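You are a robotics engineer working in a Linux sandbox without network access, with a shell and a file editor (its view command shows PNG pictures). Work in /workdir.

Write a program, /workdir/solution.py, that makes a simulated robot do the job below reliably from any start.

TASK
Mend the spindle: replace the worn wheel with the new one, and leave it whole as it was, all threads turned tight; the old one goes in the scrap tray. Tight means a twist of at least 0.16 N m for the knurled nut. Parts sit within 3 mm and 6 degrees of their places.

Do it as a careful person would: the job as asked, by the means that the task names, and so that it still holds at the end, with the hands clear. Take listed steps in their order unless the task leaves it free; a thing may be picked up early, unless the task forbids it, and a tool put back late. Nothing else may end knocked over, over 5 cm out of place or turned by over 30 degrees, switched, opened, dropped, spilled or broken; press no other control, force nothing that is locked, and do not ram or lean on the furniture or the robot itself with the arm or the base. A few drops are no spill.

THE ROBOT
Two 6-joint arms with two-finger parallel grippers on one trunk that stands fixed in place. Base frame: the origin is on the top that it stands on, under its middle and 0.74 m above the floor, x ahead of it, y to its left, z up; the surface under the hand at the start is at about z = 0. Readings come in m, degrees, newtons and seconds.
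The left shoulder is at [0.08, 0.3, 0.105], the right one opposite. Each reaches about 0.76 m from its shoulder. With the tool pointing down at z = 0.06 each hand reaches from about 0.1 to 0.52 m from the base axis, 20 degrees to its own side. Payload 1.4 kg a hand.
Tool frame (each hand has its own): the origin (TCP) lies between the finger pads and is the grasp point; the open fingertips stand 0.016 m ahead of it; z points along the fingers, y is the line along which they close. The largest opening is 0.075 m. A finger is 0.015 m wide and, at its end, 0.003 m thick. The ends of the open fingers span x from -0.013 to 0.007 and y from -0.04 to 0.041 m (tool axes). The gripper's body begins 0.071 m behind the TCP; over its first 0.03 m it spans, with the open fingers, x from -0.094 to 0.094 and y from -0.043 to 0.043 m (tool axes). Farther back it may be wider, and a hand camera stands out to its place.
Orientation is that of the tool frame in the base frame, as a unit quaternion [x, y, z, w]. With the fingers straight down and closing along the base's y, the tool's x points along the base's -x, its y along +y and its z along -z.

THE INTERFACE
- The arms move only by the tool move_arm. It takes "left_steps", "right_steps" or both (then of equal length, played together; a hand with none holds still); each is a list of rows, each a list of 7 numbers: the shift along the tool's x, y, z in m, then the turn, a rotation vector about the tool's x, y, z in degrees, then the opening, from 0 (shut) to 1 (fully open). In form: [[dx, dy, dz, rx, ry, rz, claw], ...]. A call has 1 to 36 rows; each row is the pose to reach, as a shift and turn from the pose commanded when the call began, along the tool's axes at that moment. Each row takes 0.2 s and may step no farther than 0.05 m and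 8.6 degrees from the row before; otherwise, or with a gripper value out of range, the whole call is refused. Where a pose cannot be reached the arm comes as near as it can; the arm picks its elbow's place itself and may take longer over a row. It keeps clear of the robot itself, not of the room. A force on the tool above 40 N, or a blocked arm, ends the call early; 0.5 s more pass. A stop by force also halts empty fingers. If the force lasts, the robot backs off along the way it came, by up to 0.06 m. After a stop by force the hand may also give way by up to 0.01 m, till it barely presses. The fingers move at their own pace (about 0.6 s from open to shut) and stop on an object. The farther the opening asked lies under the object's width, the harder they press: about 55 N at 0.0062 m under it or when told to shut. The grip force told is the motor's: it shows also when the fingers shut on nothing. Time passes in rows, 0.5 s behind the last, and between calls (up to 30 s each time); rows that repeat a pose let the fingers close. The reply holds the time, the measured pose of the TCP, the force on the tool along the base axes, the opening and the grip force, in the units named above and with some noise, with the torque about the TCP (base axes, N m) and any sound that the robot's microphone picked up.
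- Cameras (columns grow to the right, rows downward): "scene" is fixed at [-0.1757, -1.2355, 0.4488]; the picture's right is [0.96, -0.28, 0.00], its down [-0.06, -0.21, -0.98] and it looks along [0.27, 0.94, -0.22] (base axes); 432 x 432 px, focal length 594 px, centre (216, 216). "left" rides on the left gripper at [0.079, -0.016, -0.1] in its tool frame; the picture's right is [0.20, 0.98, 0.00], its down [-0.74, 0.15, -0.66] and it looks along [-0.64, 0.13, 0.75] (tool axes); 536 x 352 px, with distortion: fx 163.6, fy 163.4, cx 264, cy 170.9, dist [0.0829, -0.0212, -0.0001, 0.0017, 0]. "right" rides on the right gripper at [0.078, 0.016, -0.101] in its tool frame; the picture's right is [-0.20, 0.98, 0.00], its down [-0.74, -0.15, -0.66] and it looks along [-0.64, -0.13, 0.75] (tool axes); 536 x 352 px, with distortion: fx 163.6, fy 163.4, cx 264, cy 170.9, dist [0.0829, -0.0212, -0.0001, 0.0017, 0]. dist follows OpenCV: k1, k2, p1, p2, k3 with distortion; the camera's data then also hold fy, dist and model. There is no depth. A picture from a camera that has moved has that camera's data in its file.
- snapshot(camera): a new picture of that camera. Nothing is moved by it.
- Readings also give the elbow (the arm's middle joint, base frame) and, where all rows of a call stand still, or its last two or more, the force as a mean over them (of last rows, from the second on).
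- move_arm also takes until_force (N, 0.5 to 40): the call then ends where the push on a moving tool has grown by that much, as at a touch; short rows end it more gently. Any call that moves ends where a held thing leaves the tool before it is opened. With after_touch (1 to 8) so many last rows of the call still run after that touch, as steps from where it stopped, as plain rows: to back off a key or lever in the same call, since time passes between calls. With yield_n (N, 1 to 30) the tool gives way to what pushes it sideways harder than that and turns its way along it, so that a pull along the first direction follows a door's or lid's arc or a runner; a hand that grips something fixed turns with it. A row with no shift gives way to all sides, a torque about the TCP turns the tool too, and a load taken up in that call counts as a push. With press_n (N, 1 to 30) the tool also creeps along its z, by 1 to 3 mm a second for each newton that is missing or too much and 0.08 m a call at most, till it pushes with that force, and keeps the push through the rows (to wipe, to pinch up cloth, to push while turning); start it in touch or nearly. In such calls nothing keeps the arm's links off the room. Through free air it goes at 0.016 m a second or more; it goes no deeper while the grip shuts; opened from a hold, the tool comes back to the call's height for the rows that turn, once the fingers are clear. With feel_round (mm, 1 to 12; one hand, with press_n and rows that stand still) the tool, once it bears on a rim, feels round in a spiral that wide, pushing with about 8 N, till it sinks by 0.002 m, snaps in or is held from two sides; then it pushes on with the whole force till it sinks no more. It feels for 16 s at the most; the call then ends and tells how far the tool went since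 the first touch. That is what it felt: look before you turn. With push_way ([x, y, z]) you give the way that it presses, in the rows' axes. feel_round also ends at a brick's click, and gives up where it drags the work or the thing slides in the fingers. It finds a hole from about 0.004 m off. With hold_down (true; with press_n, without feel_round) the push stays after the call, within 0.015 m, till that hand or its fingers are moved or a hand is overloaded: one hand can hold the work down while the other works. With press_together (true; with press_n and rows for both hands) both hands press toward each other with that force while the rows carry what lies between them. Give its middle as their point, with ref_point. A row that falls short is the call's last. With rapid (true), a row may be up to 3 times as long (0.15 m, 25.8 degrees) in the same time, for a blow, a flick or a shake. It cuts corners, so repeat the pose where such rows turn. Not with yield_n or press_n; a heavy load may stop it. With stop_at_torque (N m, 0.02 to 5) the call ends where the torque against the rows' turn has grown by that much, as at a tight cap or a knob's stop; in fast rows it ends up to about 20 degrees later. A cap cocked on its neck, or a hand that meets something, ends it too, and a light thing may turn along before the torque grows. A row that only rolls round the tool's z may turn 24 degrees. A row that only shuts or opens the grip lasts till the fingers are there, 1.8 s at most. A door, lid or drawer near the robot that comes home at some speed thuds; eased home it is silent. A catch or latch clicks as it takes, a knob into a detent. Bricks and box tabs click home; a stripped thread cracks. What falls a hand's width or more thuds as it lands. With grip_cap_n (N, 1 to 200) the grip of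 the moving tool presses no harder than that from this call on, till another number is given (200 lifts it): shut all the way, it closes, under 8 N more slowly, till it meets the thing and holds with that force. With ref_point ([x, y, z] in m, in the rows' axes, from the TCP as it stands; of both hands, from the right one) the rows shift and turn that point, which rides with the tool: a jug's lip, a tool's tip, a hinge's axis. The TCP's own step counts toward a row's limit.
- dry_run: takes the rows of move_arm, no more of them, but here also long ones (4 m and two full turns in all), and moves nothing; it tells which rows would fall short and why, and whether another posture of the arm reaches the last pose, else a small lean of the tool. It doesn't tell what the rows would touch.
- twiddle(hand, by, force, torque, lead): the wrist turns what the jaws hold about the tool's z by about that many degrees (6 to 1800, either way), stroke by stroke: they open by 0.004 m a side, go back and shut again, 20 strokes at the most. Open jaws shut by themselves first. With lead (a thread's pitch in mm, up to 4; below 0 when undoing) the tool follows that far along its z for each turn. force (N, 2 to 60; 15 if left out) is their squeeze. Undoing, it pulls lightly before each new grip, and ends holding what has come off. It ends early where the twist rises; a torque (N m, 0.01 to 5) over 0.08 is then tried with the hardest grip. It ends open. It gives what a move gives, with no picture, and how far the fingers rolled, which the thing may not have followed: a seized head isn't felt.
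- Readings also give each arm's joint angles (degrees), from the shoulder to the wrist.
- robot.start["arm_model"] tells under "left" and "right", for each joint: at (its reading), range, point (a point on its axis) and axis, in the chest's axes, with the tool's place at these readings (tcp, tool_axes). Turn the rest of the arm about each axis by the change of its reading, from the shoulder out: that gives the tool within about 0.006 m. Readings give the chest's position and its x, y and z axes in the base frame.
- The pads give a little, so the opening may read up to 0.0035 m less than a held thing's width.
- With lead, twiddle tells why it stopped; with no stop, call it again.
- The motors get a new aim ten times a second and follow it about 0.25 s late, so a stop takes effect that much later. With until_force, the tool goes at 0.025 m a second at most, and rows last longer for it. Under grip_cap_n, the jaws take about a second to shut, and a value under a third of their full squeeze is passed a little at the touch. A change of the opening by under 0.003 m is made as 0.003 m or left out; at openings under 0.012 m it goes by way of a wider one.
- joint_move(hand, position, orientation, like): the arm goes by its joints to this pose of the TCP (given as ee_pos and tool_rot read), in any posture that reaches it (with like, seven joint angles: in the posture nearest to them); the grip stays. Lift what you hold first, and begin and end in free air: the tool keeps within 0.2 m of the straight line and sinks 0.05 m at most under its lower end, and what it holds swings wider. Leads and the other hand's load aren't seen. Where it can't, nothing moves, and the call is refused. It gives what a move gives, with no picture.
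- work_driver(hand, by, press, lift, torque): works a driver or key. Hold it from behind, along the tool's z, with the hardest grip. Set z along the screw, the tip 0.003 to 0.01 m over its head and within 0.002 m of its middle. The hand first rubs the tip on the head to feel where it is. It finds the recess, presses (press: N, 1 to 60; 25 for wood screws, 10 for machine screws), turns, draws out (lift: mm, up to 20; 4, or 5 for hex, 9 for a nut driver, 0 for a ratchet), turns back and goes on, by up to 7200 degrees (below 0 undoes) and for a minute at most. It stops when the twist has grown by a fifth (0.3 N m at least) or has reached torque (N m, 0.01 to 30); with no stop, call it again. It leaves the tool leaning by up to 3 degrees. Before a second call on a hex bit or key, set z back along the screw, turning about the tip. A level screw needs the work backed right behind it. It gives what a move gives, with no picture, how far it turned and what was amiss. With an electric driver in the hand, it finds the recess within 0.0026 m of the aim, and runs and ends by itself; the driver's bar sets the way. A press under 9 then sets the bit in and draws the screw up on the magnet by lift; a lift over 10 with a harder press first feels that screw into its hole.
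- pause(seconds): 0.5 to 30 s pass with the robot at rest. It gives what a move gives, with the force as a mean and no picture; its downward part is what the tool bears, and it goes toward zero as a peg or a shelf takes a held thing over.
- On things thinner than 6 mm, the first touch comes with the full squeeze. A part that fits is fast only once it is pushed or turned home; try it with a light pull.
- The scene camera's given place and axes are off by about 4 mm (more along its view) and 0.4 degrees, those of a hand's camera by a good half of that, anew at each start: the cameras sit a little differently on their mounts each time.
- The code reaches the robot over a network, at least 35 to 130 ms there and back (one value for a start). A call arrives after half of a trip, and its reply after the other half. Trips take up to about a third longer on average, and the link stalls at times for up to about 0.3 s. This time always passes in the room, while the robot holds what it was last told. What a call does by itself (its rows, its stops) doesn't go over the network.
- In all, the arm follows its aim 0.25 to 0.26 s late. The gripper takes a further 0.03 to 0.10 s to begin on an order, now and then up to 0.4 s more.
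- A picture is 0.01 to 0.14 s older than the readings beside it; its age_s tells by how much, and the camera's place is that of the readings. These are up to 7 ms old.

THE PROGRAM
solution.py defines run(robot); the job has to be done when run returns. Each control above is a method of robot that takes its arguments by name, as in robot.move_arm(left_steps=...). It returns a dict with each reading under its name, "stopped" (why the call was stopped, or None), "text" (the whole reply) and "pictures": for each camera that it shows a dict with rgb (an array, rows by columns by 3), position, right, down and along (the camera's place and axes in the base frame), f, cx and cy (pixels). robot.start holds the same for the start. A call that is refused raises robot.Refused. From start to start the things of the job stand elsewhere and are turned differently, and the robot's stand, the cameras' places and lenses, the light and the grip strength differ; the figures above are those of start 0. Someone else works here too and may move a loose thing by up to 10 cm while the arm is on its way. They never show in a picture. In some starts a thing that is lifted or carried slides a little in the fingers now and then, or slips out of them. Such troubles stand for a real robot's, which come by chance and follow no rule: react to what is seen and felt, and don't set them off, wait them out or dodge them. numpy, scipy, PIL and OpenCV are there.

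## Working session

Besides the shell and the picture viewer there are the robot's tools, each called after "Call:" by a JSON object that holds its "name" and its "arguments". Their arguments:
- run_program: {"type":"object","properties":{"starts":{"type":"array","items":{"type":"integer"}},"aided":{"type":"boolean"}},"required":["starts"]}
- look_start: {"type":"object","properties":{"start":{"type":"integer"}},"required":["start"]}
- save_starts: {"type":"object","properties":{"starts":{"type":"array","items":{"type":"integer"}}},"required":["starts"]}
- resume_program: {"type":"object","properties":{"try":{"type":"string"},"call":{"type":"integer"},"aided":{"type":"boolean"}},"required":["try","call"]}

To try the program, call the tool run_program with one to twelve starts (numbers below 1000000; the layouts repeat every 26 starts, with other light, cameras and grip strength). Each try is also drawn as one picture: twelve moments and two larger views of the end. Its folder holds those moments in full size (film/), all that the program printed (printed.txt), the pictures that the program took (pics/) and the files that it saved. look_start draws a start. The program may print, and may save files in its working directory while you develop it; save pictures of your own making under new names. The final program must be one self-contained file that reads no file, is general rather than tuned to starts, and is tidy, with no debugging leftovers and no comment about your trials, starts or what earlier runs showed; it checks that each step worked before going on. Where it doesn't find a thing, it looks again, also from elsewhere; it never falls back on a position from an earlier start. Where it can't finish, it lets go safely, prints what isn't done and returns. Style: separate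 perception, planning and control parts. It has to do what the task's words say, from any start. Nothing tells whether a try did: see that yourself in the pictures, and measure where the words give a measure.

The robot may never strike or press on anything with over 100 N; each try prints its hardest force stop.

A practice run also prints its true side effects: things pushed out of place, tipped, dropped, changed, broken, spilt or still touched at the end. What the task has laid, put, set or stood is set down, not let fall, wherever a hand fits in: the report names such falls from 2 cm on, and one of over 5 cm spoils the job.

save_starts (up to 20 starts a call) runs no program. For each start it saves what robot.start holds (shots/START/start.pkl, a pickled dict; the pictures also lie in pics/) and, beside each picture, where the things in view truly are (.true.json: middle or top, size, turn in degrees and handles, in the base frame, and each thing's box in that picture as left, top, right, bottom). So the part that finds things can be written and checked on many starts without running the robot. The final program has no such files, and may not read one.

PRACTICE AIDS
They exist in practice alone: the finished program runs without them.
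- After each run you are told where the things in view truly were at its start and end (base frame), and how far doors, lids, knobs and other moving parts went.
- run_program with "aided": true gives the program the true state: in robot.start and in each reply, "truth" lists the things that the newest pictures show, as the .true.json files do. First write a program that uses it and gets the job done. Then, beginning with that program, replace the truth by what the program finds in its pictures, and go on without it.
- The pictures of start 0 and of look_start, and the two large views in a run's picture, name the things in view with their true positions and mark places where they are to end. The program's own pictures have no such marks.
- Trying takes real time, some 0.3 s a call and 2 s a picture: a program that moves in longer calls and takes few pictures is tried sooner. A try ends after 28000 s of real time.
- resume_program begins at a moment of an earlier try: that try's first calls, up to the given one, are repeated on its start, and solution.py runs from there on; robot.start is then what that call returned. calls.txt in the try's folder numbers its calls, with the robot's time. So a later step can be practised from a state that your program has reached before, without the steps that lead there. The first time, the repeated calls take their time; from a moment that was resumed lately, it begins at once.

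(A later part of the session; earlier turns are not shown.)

```bash
cd /workdir && ls && wc -l src/*.py && cat src/p8_job.py
```

```text
Q.pkl
a1.py
a2.py
a3.py
a4.py
a5.py
a6.py
a7.py
d1.py
d2.py
d3.py
d4.py
dl.py
dm.py
dq.py
dv.py
ed.py
g1.py
g2.py
g3.py
g4.py
g5.py
gv.pkl
h1.py
h2.py
hs.pkl
hv_gua.pkl
kin.py
mk.py
mont.py
nv.py
o1
o2
pics
rs.py
runs
seg.pkl
seg2.pkl
shots
sim.py
simall.sh
sl.py
solution.py
src
src_007
src_011
start0
t1.py
t10.py
t11.py
t2.py
t3.py
t4.py
t5.py
t6.py
t7.py
t8.py
t9.py
tab.py
v
x_torque.py
    39 src/base0.py
    58 src/dev.py
    13 src/e1.py
    31 src/e2.py
     9 src/e3.py
    18 src/e4.py
   104 src/p0_head.py
   109 src/p1_solids.py
   115 src/p2_things.py
   231 src/p3_vision.py
   209 src/p4_find.py
   382 src/p5_plan.py
   220 src/p6_hand.py
   163 src/p7_lookout.py
   300 src/p8_job.py
    77 src/x1.py
  2078 total
class Job:
    """The steps of the repair."""

    STEPS = ((GUARD, "table"), (NUT, "table"), (FLANGE, "table"), (WORN_WHEEL, "tray"),
             (NEW_WHEEL, "spindle"), (FLANGE, "spindle"), (NUT, "spindle"), (GUARD, "spindle"))
    NUT_FREE = NUT.seat + THREAD_LENGTH
    TIGHT = 0.45

    def __init__(self, robot):
        self.bench = Bench()
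        left, right = self.hands = [Hand(robot, side, self.bench) for side in ("left", "right")]
        left.other, right.other = right, left
        self.bench.arms = [left.arm, right.arm]
        self.lookout = Lookout(robot, self.hands, self.bench)
        self.hand = right
        self.to_do = list(self.STEPS)

    def mend(self):
        self.lookout.survey()
        while self.to_do:
            checkpoint(self)  #dbg
            self.bring(*self.to_do[0])
            del self.to_do[0]

    def bring(self, part, goal):
        for attempts_left in reversed(range(8)):
            try:
                note("STEP", part.name, goal)  #dbg
                if self.hand.part is None:
                    self.take(part, goal)
                {"table": self.park, "tray": self.scrap, "spindle": self.mount}[goal]()
                return
            except Trouble as trouble:
                if not attempts_left:
                    raise
                print(f"Trying again: {trouble}.")
                note("TROUBLE", trouble)  #dbg
                self.back_off()

    def back_off(self):
        """Bring the hand straight up out of the work."""
        hand = self.hand
        if hand.part is None and hand.opening == 0:
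            hand.set_opening(hand.width + 0.012)
        lowest = hand.now[2, 3] - 0.02 if hand.part is None else hand.load[2, 3]
        lift = (CLEAR if self.bench.from_shaft(hand.now) < 0.05 else TRAY_HOVER) - lowest
        if lift > 0.006:
            hand.move(raised(hand.now, lift), 0.04)

    def take(self, part, goal):
        """Take a part off the spindle or up from where it lies."""
        bench = self.bench
        for thing in (TRAY, part) if goal == "tray" else (part,):
            if thing.name in bench.lost:
                self.lookout.seek(thing)
        tool = self.reach(part, goal)
        hand, place = self.hand, bench.place_of(part)
        if part is NUT and part.name in bench.stack:
            self.unscrew()
            hand.held = inverse(grasp_on(NUT, 0, NUT.tilts[0]))
        else:
            hand.settle(tool)
            hand.grip(part)
            hand.held = hand.holding(part, tool, place).held
        hand.part = part
        bench.forget(part)
        hand.move(raised(hand.now, place[2, 3] + rise_over(bench, place) - hand.load[2, 3]), 0.04)
        self.lookout.look(hand)
        note("  took", hand.side, hand.width, fmt(hand.held), tru(part.name))  #dbg

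    def reach(self, part, goal):
        """Bring the open fingers round a part; gives the tool's pose for the grip."""
        def shift():
            if part.name in self.bench.stack:
                self.lookout.look_at_spindle(hand)
                return np.zeros(3)
            return (self.lookout.look_at(hand, part) - place)[:3, 3]

        for _ in range(3):
            place, plan = self.bench.place_of(part), plan_grasp(self.hands, self.bench, part, goal)
            if plan is None:
                raise Trouble(f"no hand gets at the {part.name}")
            hand, tool = plan
            self.hand = hand
            hand.other.rest()
            hand.opening = part.gap
            hand.travel(raised(tool, max(HOVER, CLEAR + 0.02 - tool[2, 3] if part.name in self.bench.stack else 0)))
            moved = shift()
            if np.linalg.norm(moved) > 0.006:
                continue
            if not hand.move(pose(moved) @ tool, until_force=GENTLE):
                hand.barred.append(hand.solve(tool))
                break
            moved = shift()
            if np.linalg.norm(moved) < 0.012:
                return pose(moved) @ tool
            self.back_off()
        raise Trouble(f"the fingers did not get round the {part.name}")

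    def park(self):
        hand = self.hand
        for _ in range(3):
            spot = plan_landing(hand, hand.joints, "table")
            if spot is None:
                break
            hand.travel(raised(spot, HOVER) @ inverse(hand.held))
            taken = covered_table(self.lookout.look(hand), around(spot[:3, 3], hand.part.radius + 0.012))
            note("  park", fmt(spot), taken.sum())  #dbg
            if taken.sum() < 4:
                return self.set_down(spot, HOVER)
            self.bench.bare &= ~taken
        raise Trouble(f"there is no free spot for the {hand.part.name}")

    def scrap(self):
        hand, bench = self.hand, self.bench
        for _ in range(3):
            if TRAY.name in bench.lost:
                self.lookout.seek(TRAY)
                hand.other.rest()
            tray = bench.place_of(TRAY)
            spot = plan_landing(hand, hand.joints, "tray")
            if spot is None:
                break
            hand.travel(raised(spot, TRAY_HOVER) @ inverse(hand.held))
            moved = (self.lookout.look_at(hand, TRAY) - tray)[:3, 3]
            if np.linalg.norm(moved) < 0.025:
                if not lies_in_tray(bench, self.set_down(pose(moved) @ spot, TRAY_HOVER)):
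                    raise Trouble("the worn wheel is not in the tray")
                return
        self.park()
        raise Trouble("this hand does not get to the tray")

    def set_down(self, spot, rise):
        """Stand the held part on a spot; gives where it is seen afterwards."""
        hand, part = self.hand, self.hand.part
        hand.touch_down(spot @ inverse(hand.held))
        self.bench.enter(part, standing(hand.load[:3, 3], yaw_of(hand.load), spot[2, 3]))
        hand.let_go(part)
        hand.move(raised(hand.now, rise))
        return self.lookout.look_at(hand, part)

    def mount(self):
        """Put the held part on its seat on the spindle."""
        hand, part = self.hand, self.hand.part
        seat = plan_landing(hand, hand.joints, "spindle")
        if seat is None or not self.thread_on(raised(seat, -part.seat)):
            self.back_off()
            self.park()
            raise Trouble(f"the {part.name} did not go on the spindle")
        self.bench.enter_on_spindle(part, hand.load[2, 3])
        if part is NUT:
            self.screw_down()
        else:
            hand.let_go(part)
        hand.move(raised(hand.now, max(0.025, CLEAR + 0.015 - hand.now[2, 3])))
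        if self.lookout.height_on_spindle(hand, part) > part.seat + 0.002:
            raise Trouble(f"the {part.name} is not down on its seat")
        self.bench.enter_on_spindle(part, part.seat)

    def thread_on(self, axis):
        """Lead the held part down over the shaft or the pins as far as it slides. False if it won't go."""
        def tool_at(height, aside=(0, 0), yaw=0.0):
            return axis @ standing(aside, yaw, height) @ inverse(self.hand.held)

        self.hand.travel(tool_at(CLEAR + 0.004))
        self.lookout.look_at_spindle(self.hand)
        for _ in range(3):
            self.line_up(tool_at)
            if self.slide_down(tool_at):
                return True
        return False

    def line_up(self, tool_at):
        """Bring the held part, by sight, to just over where it enters."""
        hand, entry = self.hand, self.hand.part.entry
        hand.move(tool_at(entry + 0.012), 0.04)
        for height in (0.008, 0.005, 0.004, 0.003, 0.003):
            self.lookout.look_at_spindle(hand)
            distance, angle = apart(tool_at(hand.load[2, 3]) @ hand.held, hand.load)
            if height < 0.005 and distance < 0.0008 and angle < 1.2:
                return
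            hand.creep(tool_at(entry + height))

    def slide_down(self, tool_at):
        """Lower the held part in short steps, and wiggle it where it sticks. False if it doesn't get down."""
        hand, part = self.hand, self.hand.part
        bottom = self.NUT_FREE if part is NUT else part.seat
        wiggles = [0.006, 0.0045, 0.003]
        for depth in (0.0, 0.004):
            hand.creep(tool_at(part.entry - depth))
        for _ in range(25):
            aim = max(hand.load[2, 3] - 0.009, bottom - 0.005)
            hand.move(tool_at(aim), 0.025)
            note("  in", round(aim, 4), fmt(inverse(self.bench.spindle) @ hand.load), hand.reply[hand.side + "_wrist_force"])  #dbg
            if aim > bottom - 0.002 and hand.load[2, 3] < aim + 0.005:
                continue
            self.lookout.look_at_spindle(hand)
            if hand.load[2, 3] < bottom + 0.0025:
                hand.move(tool_at(hand.load[2, 3] - 0.002), rest=0)
                return True
            if not wiggles:
                break
            size, height = wiggles.pop(), hand.load[2, 3] - 0.0045
            note("WIGGLE", size)  #dbg
            hand.follow([hand.solve(tool_at(height, size * radial(angle), 700 * size * np.sin(np.radians(1.5 * angle))))
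                         for angle in range(0, 721, 45)])
        return False

    def swing(self, yaw, height, step=7.5, **options):
        """Turn the hand about the shaft, as for a nut with its foot at that height. False if it stopped short."""
        hand = self.hand
        grasp = grasp_on(NUT, 0, NUT.tilts[0]) if hand.part is None else inverse(hand.held)
        turned = wrap(yaw - 180 - yaw_of(hand.now))
        yaws = np.linspace(yaw - turned, yaw, int(abs(turned) / step) + 2)[1:]
        return hand.follow([hand.solve(standing(self.bench.spindle[:3, 3], y, height) @ grasp) for y in yaws], **options)

    def stroke_ends(self):
        yaws = stroke_yaws(self.hand, self.bench)
        if len(yaws) < 5:
            raise Trouble("there is no room to turn the nut")
        return yaws[0], yaws[-1], (yaws[-1] - yaws[0]) / 360 * PITCH

    def unscrew(self):
        """Undo the nut stroke by stroke, until it comes up at a light pull."""
        hand, (low, high, lead) = self.hand, self.stroke_ends()
        height = self.bench.stack[NUT.name][1]
        for stroke in range(int(2 * THREAD_LENGTH / lead)):
            self.swing(low, height, rest=1)
            if stroke % 4 == 0:
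                height = self.lookout.height_on_spindle(hand, NUT)
            hand.grip(NUT)
            height = min(height + lead, self.NUT_FREE)
            self.swing(high, height)
            if height > self.NUT_FREE - 0.0013:
                before = hand.now[2, 3]
                self.swing(high, height + 0.008, rest=1)
                note("  pull", stroke, round(hand.now[2, 3] - before, 4))  #dbg
                if hand.now[2, 3] - before > 0.0045:
                    return
                self.swing(high, height)
            hand.let_go(NUT)
        raise Trouble("the nut did not come off")

    def screw_down(self):
        """Run the held nut down its thread and turn it tight."""
        hand, (low, high, lead) = self.hand, self.stroke_ends()
        height = self.NUT_FREE
        for stroke in range(int(2 * THREAD_LENGTH / lead)):
            press = 0.003 if height > self.NUT_FREE - 0.002 else 0.0
            ran_free = self.swing(low, height - lead - press, stop_at_torque=0.2)
            note("  stroke", stroke, ran_free, round(height, 4), hand.width, hand.reply[hand.side + "_wrist_force"], hand.reply[hand.side + "_wrist_torque"])  #dbg
            hand.let_go(NUT)
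            height = max(height - lead, NUT.seat)
            self.swing(high, height, rest=1)
            if stroke % 3 == 0 or not ran_free:
                height = self.lookout.height_on_spindle(hand, NUT)
            if not ran_free and height < NUT.seat + 0.002 and self.tighten(height):
                return
            hand.grip(NUT, 15)
        raise Trouble("the nut did not get tight")

    def tighten(self, height):
        """Turn the nut on in small steps until it resists enough. False if it keeps turning."""
        hand = self.hand
        start, idle = yaw_of(hand.now) + 180, hand.twist
        hand.grip(NUT)
        for turned in np.arange(1.5, 50, 1.5):
            self.swing(start - turned, height)
            note("  tighten", turned, round(wrap(start - 180 - yaw_of(hand.now)), 1), idle, hand.reply[hand.side + "_wrist_force"], hand.reply[hand.side + "_wrist_torque"])  #dbg
            if hand.twist > self.TIGHT:
                hand.let_go(NUT)
                return True
        return False

    def put_down_here(self):
        hand = self.hand
        if hand.part is not None:
            hand.move(raised(hand.now, -0.004 - hand.load[2, 3]), until_force=GENTLE / 2)
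            hand.let_go(hand.part)

    def withdraw(self):
        """Put down what is still held and take the hands out of the way."""
        steps = [self.back_off, self.park, self.put_down_here] if self.hand.part is not None else []
        steps += [self.back_off] if self.bench.spindle is not None else []
        for step in steps + [self.hand.rest, self.hand.other.rest]:
            try:
                step()
            except (Trouble, self.hand.robot.Refused) as trouble:
                print(f"While withdrawing: {trouble}.")


def run(robot):
    job = Job(robot)
    try:
        job.mend()
        print("The new wheel is on, the nut is tight, the guard is back and the worn wheel lies in the scrap tray.")
    except (Trouble, robot.Refused) as trouble:
        print(f"Stopped: {trouble}.")
        print("Not done: " + ", ".join(f"{part.name} to the {goal}" for part, goal in job.to_do) + ".")
    job.withdraw()
```

```bash
cd /workdir && cat src/p7_lookout.py
```

```text
class Lookout:
    """Takes the pictures and keeps the bench up to date with them."""

    # Postures for looking round: the heading toward the other arm, the reach, the height and the tilt.
    POSTS = ((-45, 0.2, 0.23, 20), (0, 0.2, 0.23, 20), (30, 0.17, 0.205, 14), (75, 0.18, 0.24, 22),
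             (55, 0.2, 0.3, 36))
    MORE_POSTS = ((-85, 0.18, 0.24, 22), (-25, 0.17, 0.205, 14), (60, 0.17, 0.205, 14), (110, 0.18, 0.24, 22))

    def __init__(self, robot, hands, bench):
        self.robot, self.hands, self.bench = robot, hands, bench

    def tour(self, hand, posts):
        """Bring the hand to each of the postures that it can get to."""
        hand.other.rest()
        for azimuth, *posture in posts:
            joints = hand.arm.posture(-azimuth * hand.outward, *posture)
            if hand.slack(joints) > -4:
                with suppress(NoWay):
                    hand.travel(joints)
                    yield hand

    def survey(self):
        """Find the things of the job, and calibrate the cameras and the arms on the way."""
        bench, shots, frames = self.bench, [], []
        for hand in self.hands:
            hand.move(pose(hand.now[:3, 3] * [1, 1, 0] + [-0.02, 0, 0.22], tool_axes(hand.joints[0], 25)), 0.15)
        for posts in (self.POSTS, self.MORE_POSTS):
            for hand in self.hands:
                own = [(hand.look().picture, hand.told.joints(hand.read)) for _ in self.tour(hand, posts)]
                shots += [(hand, *shot) for shot in own]
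                hand.mount = find_mount([picture for picture, _ in own], hand.mount)
                hand.bearings = find_bearings(own, hand.told, hand.mount)
                if hand.bearings:
                    frames.append(calibrate(hand.told, hand.bearings)[0])
                    note("survey", hand.side, hand.mount[:3, 3], len(hand.bearings), fmt(frames[-1]))  #dbg
            if frames:
                break
        else:
            raise Trouble("the spindle was not found")
        middle = np.mean(frames, axis=0)
        bench.spindle = standing(middle[:3, 3], yaw_of(middle))
        for hand in self.hands:
            if hand.bearings:
                hand.recalibrate()
                note("  arm", hand.arm.base, hand.offset.round(1))  #dbg
        views = [hand_view(picture, hand.arm.tool(readings + hand.offset), hand.mount, FULL_OPENING)
                 for hand, picture, readings in shots]
        bench.leaflets = find_leaflets(views, bench.spindle)
        bench.bare = np.any([bare_table(view) for view in views], axis=0)
        note("spindle", fmt(bench.spindle), tru("guard"), "leaflets", [fmt(l) for l in bench.leaflets], tru("leaflet"))  #dbg
        views.append(self.scene_view())
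        for thing in (TRAY, NEW_WHEEL):
            if not self.find(thing, views):
                self.seek(thing)

    def scene_view(self):
        picture = Picture(self.robot.snapshot(camera="scene")["pictures"]["scene"])
        return View(picture, picture.given)

    def find(self, thing, views, region=None):
        """Enter where the views show a loose thing. False if they don't."""
        bench = self.bench
        region = around(bench.spindle[:3, 3], WORK_RADIUS) if region is None else region
        floors = ((0.0, region), (HOUSING_TOP, region & around(bench.spindle[:3, 3], 0.09)))
        views = [view.behind(bench.things(thing)) for view in views]
        found = [sighting for view in views for floor, cells in floors for sighting in search(view, thing, cells, floor)
                 if abs(sighting.place[2, 3] - floor_at(bench, sighting.place)) < 0.015]
        if found:
            bench.enter(thing, max(found, key=merit).place)
        note("  find", thing.name, [(fmt(s.place), round(s.support, 2), s.count) for s in sorted(found, key=merit)[::-1][:2]], tru(thing.name))  #dbg
        return bool(found)

    def seek(self, thing):
        """Look for a thing: on the spindle if a hand is there, near where it was lost, and then all round."""
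        bench = self.bench
        point = bench.lost.get(thing.name, bench.spindle[:3, 3])
        hands = sorted(self.hands, key=lambda hand: hand.arm.distance_to(point))
        for hand in hands:
            if thing is not TRAY and bench.from_shaft(hand.now) < 0.05:
                with suppress(Trouble):
                    self.height_on_spindle(hand, thing)
                    return
        rounds = [(hand, self.posts_near(hand, point)) for hand in hands if hand.arm.distance_to(point) < 0.5]
        for hand, posts in rounds + [(hand, sorted(self.POSTS + self.MORE_POSTS)) for hand in hands]:
            for _ in self.tour(hand, posts):
                if self.find(thing, [self.look(hand)], around(point, 0.25) | around(bench.spindle[:3, 3], WORK_RADIUS)):
                    return
        if not self.find(thing, [self.scene_view()]):
            raise Trouble(f"the {thing.name} was not found")

    @staticmethod
    def posts_near(hand, point):
        azimuth = -hand.outward * hand.arm.heading_to(point)
        reaches = np.clip(hand.arm.distance_to(point) - np.array([0.05, 0.12, 0.12]), 0.16, 0.35)
        return [(azimuth + aside, reach, 0.195, np.interp(reach, (0.16, 0.35), (13, 27)))
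                for aside, reach in zip((0, -20, 20), reaches)]

    def miss(self, thing, view):
        """A loose thing is not where it was. One that isn't round needs a look of its own, even if it shows."""
        bench = self.bench
        if not self.find(thing, [view], around(bench.place_of(thing)[:3, 3], 0.16)) or len(thing.mark.yaws) > 1:
            bench.lost[thing.name] = bench.place_of(thing)[:3, 3]

    def look(self, hand):
        """Take a picture; note how the held part sits, and which loose things have been moved."""
        view = hand.look()
        if hand.part is not None:
            held = find_in_hand(view, hand.part, hand.mount, hand.held)
            if held is not None:
                if apart(held, hand.held)[0] > 0.0025 or apart(held, hand.held)[1] > 3: note("SLID", fmt(hand.held), "->", fmt(held))  #dbg
                hand.held = held
            view = view.behind([(hand.part.solids, hand.load)])
        for thing, place in list(self.bench.loose.values()):
            if is_gone(view.behind(self.bench.things(thing)), thing, place):
                self.miss(thing, view)
        return view

    def look_at_spindle(self, hand, without=None):
        """Take a picture and correct the hand's pose by where the spindle shows."""
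        stack = [(part, height) for part, height in self.bench.stack.values() if part is not without]
        for _ in range(2):
            view = self.look(hand)
            hidden = view.behind([(without.solids, self.bench.place_of(without))] if without else [])
            seen = find_spindle_again(hidden, self.bench.spindle, stack, hand.now)
            if seen is not None:
                was = hand.now  #dbg
                hand.anchor(seen)
                note("  fix", ((hand.now - was)[:3, 3] * 1e3).round(1), turn_of(hand.now @ inverse(was)).round(1), *(("load", fmt(inverse(self.bench.spindle) @ hand.load), "held", fmt(hand.held), tru(hand.part.name)) if hand.part else ()))  #dbg
                return View(view.picture, hand.now @ hand.mount, view.screens)
        raise Trouble("the spindle could not be made out")

    def look_at(self, hand, thing):
        """The place of a loose thing that should be near the hand."""
        bench, place = self.bench, self.bench.place_of(thing)
        view = self.look(hand)
        guess = standing(place[:3, 3], yaw_of(place), floor_at(bench, place) if thing is not TRAY else 0.0)
        sighting = sight(view.behind(bench.things(thing)), thing, guess, 0.006)
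        note("  look at", thing.name, fmt(sighting.place), round(sighting.support, 2), sighting.count, tru(thing.name))  #dbg
        if convincing(sighting, thing):
            bench.enter(thing, sighting.place)
        else:
            self.miss(thing, view)
        if thing.name in bench.lost:
            raise Trouble(f"the {thing.name} is not where it was")
        return bench.place_of(thing)

    def height_on_spindle(self, hand, part):
        """How high the foot of a part that should be on the spindle is."""
        bench = self.bench
        if part.name not in bench.stack:
            bench.enter_on_spindle(part, part.seat)
        with suppress(Trouble):
            view = self.look_at_spindle(hand, without=part)
            for heights in ([bench.stack[part.name][1]], np.arange(part.seat, part.entry + 0.005, 0.005)):
                place = find_on_spindle(view, part, bench.spindle, heights)
                if place is not None:
                    bench.enter_on_spindle(part, max(place[2, 3], part.seat))
                    return bench.stack[part.name][1]
        bench.forget(part)
        bench.lost[part.name] = bench.spindle[:3, 3]
        raise Trouble(f"the {part.name} is not on the spindle")
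```

```bash
cd /workdir && cat src/p0_head.py src/p1_solids.py src/p2_things.py
```

```text
"""Replace the worn wheel of the deburring spindle.

The file has five parts: geometry, models of the things, perception, planning and control.
Lengths are in metres and angles in degrees, unless a name or comment says otherwise.
"""
from collections import namedtuple
from contextlib import suppress
from copy import copy
from functools import cached_property

import cv2
import numpy as np
from scipy.ndimage import binary_erosion, distance_transform_edt, gaussian_filter1d, maximum_filter1d
from scipy.optimize import least_squares
from scipy.sparse.csgraph import dijkstra
from scipy.spatial import ConvexHull
from scipy.spatial.transform import Rotation

# ======================================================================================
# Geometry
# ======================================================================================

EX, EY, EZ = np.eye(3)


def unit(v):
    return v / np.maximum(np.linalg.norm(v, axis=-1, keepdims=True), 1e-12)


def dot(a, b):
    return np.sum(a * b, axis=-1)


def wrap(angle):
    return (angle + 180) % 360 - 180


def heading(v):
    return np.degrees(np.arctan2(v[..., 1], v[..., 0]))


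def radial(angle):
    a = np.radians(angle)
    return np.stack([np.cos(a), np.sin(a), 0 * a], axis=-1)


def turn(vector):
    return Rotation.from_rotvec(vector, degrees=True).as_matrix()


def turn_of(matrix):
    return Rotation.from_matrix(matrix[:3, :3]).as_rotvec(degrees=True)


def pose(place=(0, 0, 0), axes=np.eye(3)):
    matrix = np.eye(4)
    matrix[:3, :3], matrix[:3, 3] = axes, place
    return matrix


def inverse(p):
    return pose(-p[:3, 3] @ p[:3, :3], p[:3, :3].T)


def apply(p, points):
    return np.asarray(points) @ p[:3, :3].T + p[:3, 3]


def motion(shift, rotation, pivot):
    """The rigid motion that turns about the pivot and then shifts."""
    axes = turn(rotation)
    return pose(np.add(shift, pivot) - axes @ pivot, axes)


def standing(place, yaw=0.0, height=0.0):
    return pose((place[0], place[1], height), turn(yaw * EZ))


def raised(p, height):
    return pose(height * EZ) @ p


def yaw_of(p):
    return heading(p[:3, 0])


def lean(p):
    return np.degrees(np.arccos(np.clip(p[2, 2], -1, 1)))


def apart(a, b):
    """The distance and the angle between two poses."""
    return np.linalg.norm(a[:3, 3] - b[:3, 3]), np.linalg.norm(turn_of(inverse(a) @ b))


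def between(a, b, step, step_angle):
    """Poses on the straight way from a (left out) to b."""
    distance, angle = apart(a, b)
    count = max(1, int(np.ceil(max(distance / step, angle / step_angle))))
    way = inverse(a) @ b
    rotation = turn_of(way)
    return [a @ pose(way[:3, 3] * s, turn(rotation * s)) for s in np.arange(1, count + 1) / count]


# ======================================================================================
# Models: the things as sets of simple solids
# ======================================================================================


def edge_rows(points, tangent, face_a, face_b):
    """Samples of an edge: the point, the edge's direction and the normals of its two faces."""
    return np.stack(np.broadcast_arrays(points, tangent, face_a, face_b), axis=1)


def spread(low, high, spacing):
    count = max(1, int(round(abs(high - low) / spacing)))
    return low + (high - low) * (np.arange(count) + 0.5) / count


def tube_crossings(eye, rays, radius):
    """Where rays enter and leave an endless upright tube; inf and -inf if they miss it."""
    a = dot(rays[:, :2], rays[:, :2]) + 1e-12
    b = rays[:, :2] @ eye[:2]
    root = b * b - a * (eye[:2] @ eye[:2] - radius ** 2)
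    half = np.where(root > 0, np.sqrt(np.abs(root)), -np.inf)
    return (-b - half) / a, (-b + half) / a


class Cylinder:
    """An upright cylinder with rounded rims. Its trust is the weight of its edges in a fit."""

    def __init__(self, colour, radius, low, high, fillet=0.0, at=(0, 0), trust=1.0):
        self.colour, self.radius, self.low, self.high = colour, radius, low, high
        self.fillet, self.centre, self.trust = fillet, np.array([*at, 0.0]), trust

    def rim(self, radius, z, outward, upward, spacing):
        out = radial(spread(-180, 180, np.degrees(spacing / radius)))
        return edge_rows(self.centre + radius * out + z * EZ, np.cross(EZ, out), outward * out, upward * EZ)

    def edges(self, eye, spacing):
        radius, low, high = self.radius - self.fillet, self.low + self.fillet, self.high - self.fillet
        rows = [self.rim(radius, high, 1, 1, spacing), self.rim(radius, low, 1, -1, spacing)]
        away = np.linalg.norm((eye - self.centre)[:2])
        if away > self.radius and high - low > spacing:
            for side in (-1, 1):
                out = radial(heading(eye - self.centre) + side * np.degrees(np.arccos(self.radius / away)))
                points = self.centre + radius * out + np.outer(spread(low, high, spacing), EZ)
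                across = 0.3 * np.cross(EZ, out)
                rows.append(edge_rows(points, EZ, out + across, out - across))
        return np.concatenate(rows)

    def hit(self, eye, rays):
        near, far = tube_crossings(eye - self.centre, rays, self.radius)
        ends = (np.array([[self.low], [self.high]]) - eye[2]) / (rays[:, 2] + 1e-12)
        near, far = np.maximum(near, ends.min(0)), np.minimum(far, ends.max(0))
        return np.where((near < far) & (near > 0), near, np.inf)


class Wall(Cylinder):
    """A piece of a thin tube, reaching `span` to either side of +x."""

    def __init__(self, colour, radius, bore, low, high, span):
        super().__init__(colour, radius, low, high)
        self.bore, self.span = bore, span

    def edges(self, eye, spacing):
        rows = np.concatenate([super().edges(eye, spacing), self.rim(self.bore, self.low, -1, -1, spacing)])
        rows = [rows[(np.abs(heading(rows[:, 0])) < self.span) & (rows[:, 0, 2] < self.high)]]
        heights = np.outer(spread(self.low, self.high, spacing), EZ)
        for side in (-1, 1):
            out = radial(side * self.span)
            for radius, outward in ((self.radius, 1), (self.bore, -1)):
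                rows.append(edge_rows(radius * out + heights, EZ, outward * out, side * np.cross(EZ, out)))
        return np.concatenate(rows)

    def hit(self, eye, rays):
        reach = np.array(tube_crossings(eye, rays, self.radius) + tube_crossings(eye, rays, self.bore))
        points = eye + np.clip(reach, -9, 9)[..., None] * rays
        on_wall = (np.abs(heading(points)) < self.span) & (points[..., 2] > self.low) & (points[..., 2] < self.high)
        return np.where(on_wall & (reach > 0), reach, np.inf).min(0)


class Hull:
    """A convex solid that only hides what lies behind it."""

    def __init__(self, corners):
        self.planes = ConvexHull(corners).equations

    def hit(self, eye, rays):
        slope = rays @ self.planes[:, :3].T + 1e-12
        reach = -(self.planes[:, :3] @ eye + self.planes[:, 3]) / slope
        near = np.where(slope < 0, reach, -np.inf).max(1)
        far = np.where(slope > 0, reach, np.inf).min(1)
        return np.where((near < far) & (near > 0), near, np.inf)


class Box(Hull):
    """A box round the z axis with rounded edges."""

    def __init__(self, colour, half_x, half_y, low, high, fillet=0.0, trust=1.0):
        self.colour, self.fillet, self.trust = colour, fillet, trust
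        self.centre, self.half = (low + high) / 2 * EZ, np.array([half_x, half_y, (high - low) / 2])
        super().__init__(self.centre + self.half * (2 * np.array(list(np.ndindex(2, 2, 2))) - 1))

    def edges(self, eye, spacing):
        core, rows = self.half - self.fillet, []
        for along, a, b in ((EX, EY, EZ), (EY, EZ, EX), (EZ, EX, EY)):
            line = np.outer(spread(-core @ along, core @ along, spacing), along)
            for face_a, face_b in ((a, b), (a, -b), (-a, b), (-a, -b)):
                rows.append(edge_rows(self.centre + core * (face_a + face_b) + line, along, face_a, face_b))
        return np.concatenate(rows)


# The spindle's frame lies on the table under the shaft; the guard is open toward its -x.
HOUSING_TOP = 0.063
SHAFT_TOP = 0.136
PIN_TOP = 0.084
PINS = ((0.016, 0.0501), (0.016, -0.0501))
PITCH = 0.0015
THREAD_LENGTH = 0.009
HOUSING = [
    Box("housing", 0.060, 0.070, -0.01, HOUSING_TOP, 0.002),
    Box("housing", 0.062, 0.092, 0.0, 0.006, 0.0005, trust=0.6),
    Cylinder("housing", 0.019, 0.064, 0.074, trust=2),
    Cylinder("housing", 0.006, 0.06, 0.118, trust=0.3),
    Cylinder("housing", 0.005, 0.1, SHAFT_TOP, 0.001, trust=0.3),
    *(Cylinder("housing", 0.004, 0.06, PIN_TOP, at=pin, trust=0) for pin in PINS),
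]

# What a search looks for first: a patch of this colour and radius at this height. Then it tries the yaws.
Mark = namedtuple("Mark", "colour radius height yaws")
Thing = namedtuple("Thing", "name solids mark")
# A part's frame lies in the middle of its foot. On the spindle the foot meets the shaft or the pins at the height
# `entry` and rests at `seat`. The pads take the part where it is `width` wide, `pad` over its foot, from the
# opening `gap` and with the tool leaning by one of `tilts`.
Part = namedtuple("Part", "name solids mark radius height entry seat width pad gap tilts")

GUARD = Part(
    "guard",
    [Cylinder("orange", 0.0392, 0.0811, 0.0842, 0.0003), Wall("orange", 0.039, 0.0365, 0.0, 0.082, 122.9),
     Cylinder("dark", 0.0126, 0.089, 0.1056, 0.0015, trust=0.5),
     *(Cylinder("orange", 0.0091, 0.0, 0.0137, 0.0005, at=pin, trust=2) for pin in PINS),
     *(Cylinder("orange", 0.0047, 0.0137, 0.0138, at=pin, trust=6) for pin in PINS)],
    Mark("orange", 0.039, 0.084, range(0, 360, 30)),
    radius=0.062, height=0.106, entry=PIN_TOP, seat=0.064, width=0.026, pad=0.097, gap=0.044, tilts=(25, 30, 35))
NUT = Part(
    "nut",
    [Cylinder("brass", 0.01655, 0.0, 0.0132, 0.0013), Cylinder("hole", 0.0055, 0.0132, 0.0133, trust=0.5)],
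    Mark("brass", 0.017, 0.013, [0]),
    radius=0.017, height=0.013, entry=SHAFT_TOP, seat=0.120, width=0.034, pad=0.0105, gap=0.05, tilts=(12, 17, 22))
FLANGE = Part(
    "flange",
    [Cylinder("steel", 0.019, 0.0035, 0.0036), Cylinder("steel", 0.01275, 0.0036, 0.0141, 0.0005),
     Cylinder("dark", 0.006, 0.0141, 0.0142, trust=0.7), Cylinder("mirror", 0.019, 0.0, 0.0001, trust=0.5)],
    Mark("steel", 0.018, 0.007, [0]),
    radius=0.019, height=0.014, entry=SHAFT_TOP, seat=0.106, width=0.026, pad=0.014, gap=0.036, tilts=(17, 22, 27))
WORN_WHEEL = Part(
    "worn wheel",
    [Cylinder("dark", 0.0268, 0.0, 0.03, 0.0015, trust=0.2), Cylinder("dark", 0.0268, 0.028, 0.032, 0.0015),
     Cylinder("dark", 0.0118, 0.032, 0.0321, trust=2)],
    Mark("dark", 0.027, 0.032, [0]),
    radius=0.027, height=0.032, entry=SHAFT_TOP, seat=0.074, width=0.054, pad=0.017, gap=0.07, tilts=(20, 26, 32))
NEW_WHEEL = WORN_WHEEL._replace(
    name="new wheel", mark=Mark("red", 0.027, 0.032, [0]), tilts=(20, 26, 32, 14, 38),
    solids=[Cylinder("red", 0.0269, 0.0, 0.032, 0.0015), Cylinder("steel", 0.0118, 0.032, 0.0321)])
STACK = (WORN_WHEEL, FLANGE, NUT, GUARD)


def spindle_solids(stack):
    solids = list(HOUSING)
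    for part, height in stack:
        for solid in map(copy, part.solids):
            solid.low, solid.high = solid.low + height, solid.high + height
            solids.append(solid)
    return solids


SPINDLE = Thing("spindle", spindle_solids((part, part.seat) for part in STACK),
                GUARD.mark._replace(height=GUARD.seat + GUARD.mark.height))
TRAY = Thing("tray", [Box("yellow", 0.075, 0.055, 0.0, 0.03, 0.002)], Mark("yellow", 0.07, 0.02, range(0, 180, 30)))
TRAY_FLOOR = 0.004

# The leaflet's frame lies in the middle of its front foot edge; the sheet leans back toward +x.
LEAFLET_TOP = np.array([0.134, 0.0, 0.265])
LEAFLET_HALF = 0.21
LEAFLET = [Hull([np.add(corner, side * LEAFLET_HALF * EY) for side in (-1, 1)
                 for corner in ((0, 0, -0.001), LEAFLET_TOP, (0.193, 0, -0.001))])]

# The gripper, in the tool's frame.
FULL_OPENING = 0.075
PAD = np.array([-0.001, 0.0, 0.008])
# Straight stretches of the open fingers' outline as the hand cameras see it (mm), and their outer side along y.
FINGER_EDGES = (
    ((6.3, -41.2, 13), (6.2, -43.0, 3), -1), ((2.4, 43.2, 13), (2.2, 45.2, 3), 1),
    ((7.4, -42.9, -8), (7.4, -55.7, -40), -1), ((1.9, 47.8, -8), (2.0, 61.1, -40), 1),
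    ((-21.2, -39.0, 3), (-55.0, -41.4, -35), 1), ((-21.8, 38.3, 3), (-55.6, 40.6, -35), -1),
)


def gripper_solids(opening):
    finger = [(x, y, 0.017) for x in (0.007, -0.004) for y in (-0.001, 0.003)]
    finger += [(x, y, -0.07) for x in (0.007, -0.08) for y in (-0.001, 0.026)] + [(0.007, 0.026, -0.045)]
    fingers = [Hull([(x, side * (opening / 2 + y), z) for x, y, z in finger]) for side in (-1, 1)]
    return fingers + [Hull([(x, y, z) for x in (-0.095, 0.007) for y in (-0.05, 0.05) for z in (-0.062, -0.2)])]


def gripper_balls(opening, camera):
    """Balls (x, y, z, radius) that cover the gripper and its camera."""
    finger = ((0.001, 0.001, 0.013, 0.003), (-0.003, 0.003, 0.0, 0.006), (-0.022, 0.004, -0.012, 0.008),
              (0.0, 0.007, -0.018, 0.008), (-0.005, 0.012, -0.042, 0.014), (-0.04, 0.01, -0.04, 0.014),
              (-0.008, 0.012, -0.066, 0.016), (-0.045, 0.012, -0.07, 0.016), (-0.08, 0.012, -0.07, 0.016))
    balls = [(x, side * (opening / 2 + y), z, r) for x, y, z, r in finger for side in (-1, 1)]
    balls += [(-0.008, 0, -0.075, 0.014), (-0.08, 0, -0.075, 0.014), (-0.044, 0, -0.1, 0.04),
              (-0.044, 0, -0.14, 0.032), (-0.044, 0, -0.17, 0.036), (*camera, 0.024),
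              (0.045, 0.7 * camera[1], -0.115, 0.014), (0.012, 0.3 * camera[1], -0.125, 0.014)]
    return np.array(balls)


def part_balls(part):
    """Balls (x, y, z, radius) that cover a part."""
    if part is GUARD:
        balls = [(0, 0, 0.045, 0.045)] + [(*pin, 0.009, 0.011) for pin in PINS]
        return np.array(balls + [(*(0.031 * out[:2]), z, 0.012)
                                 for out in radial(np.arange(0, 360, 45)) for z in (0.01, 0.076)])
    size = part.height / 2
    return np.array([(*((part.radius - 0.8 * size) * out[:2]), size, size) for out in radial(np.arange(0, 360, 45))])
```

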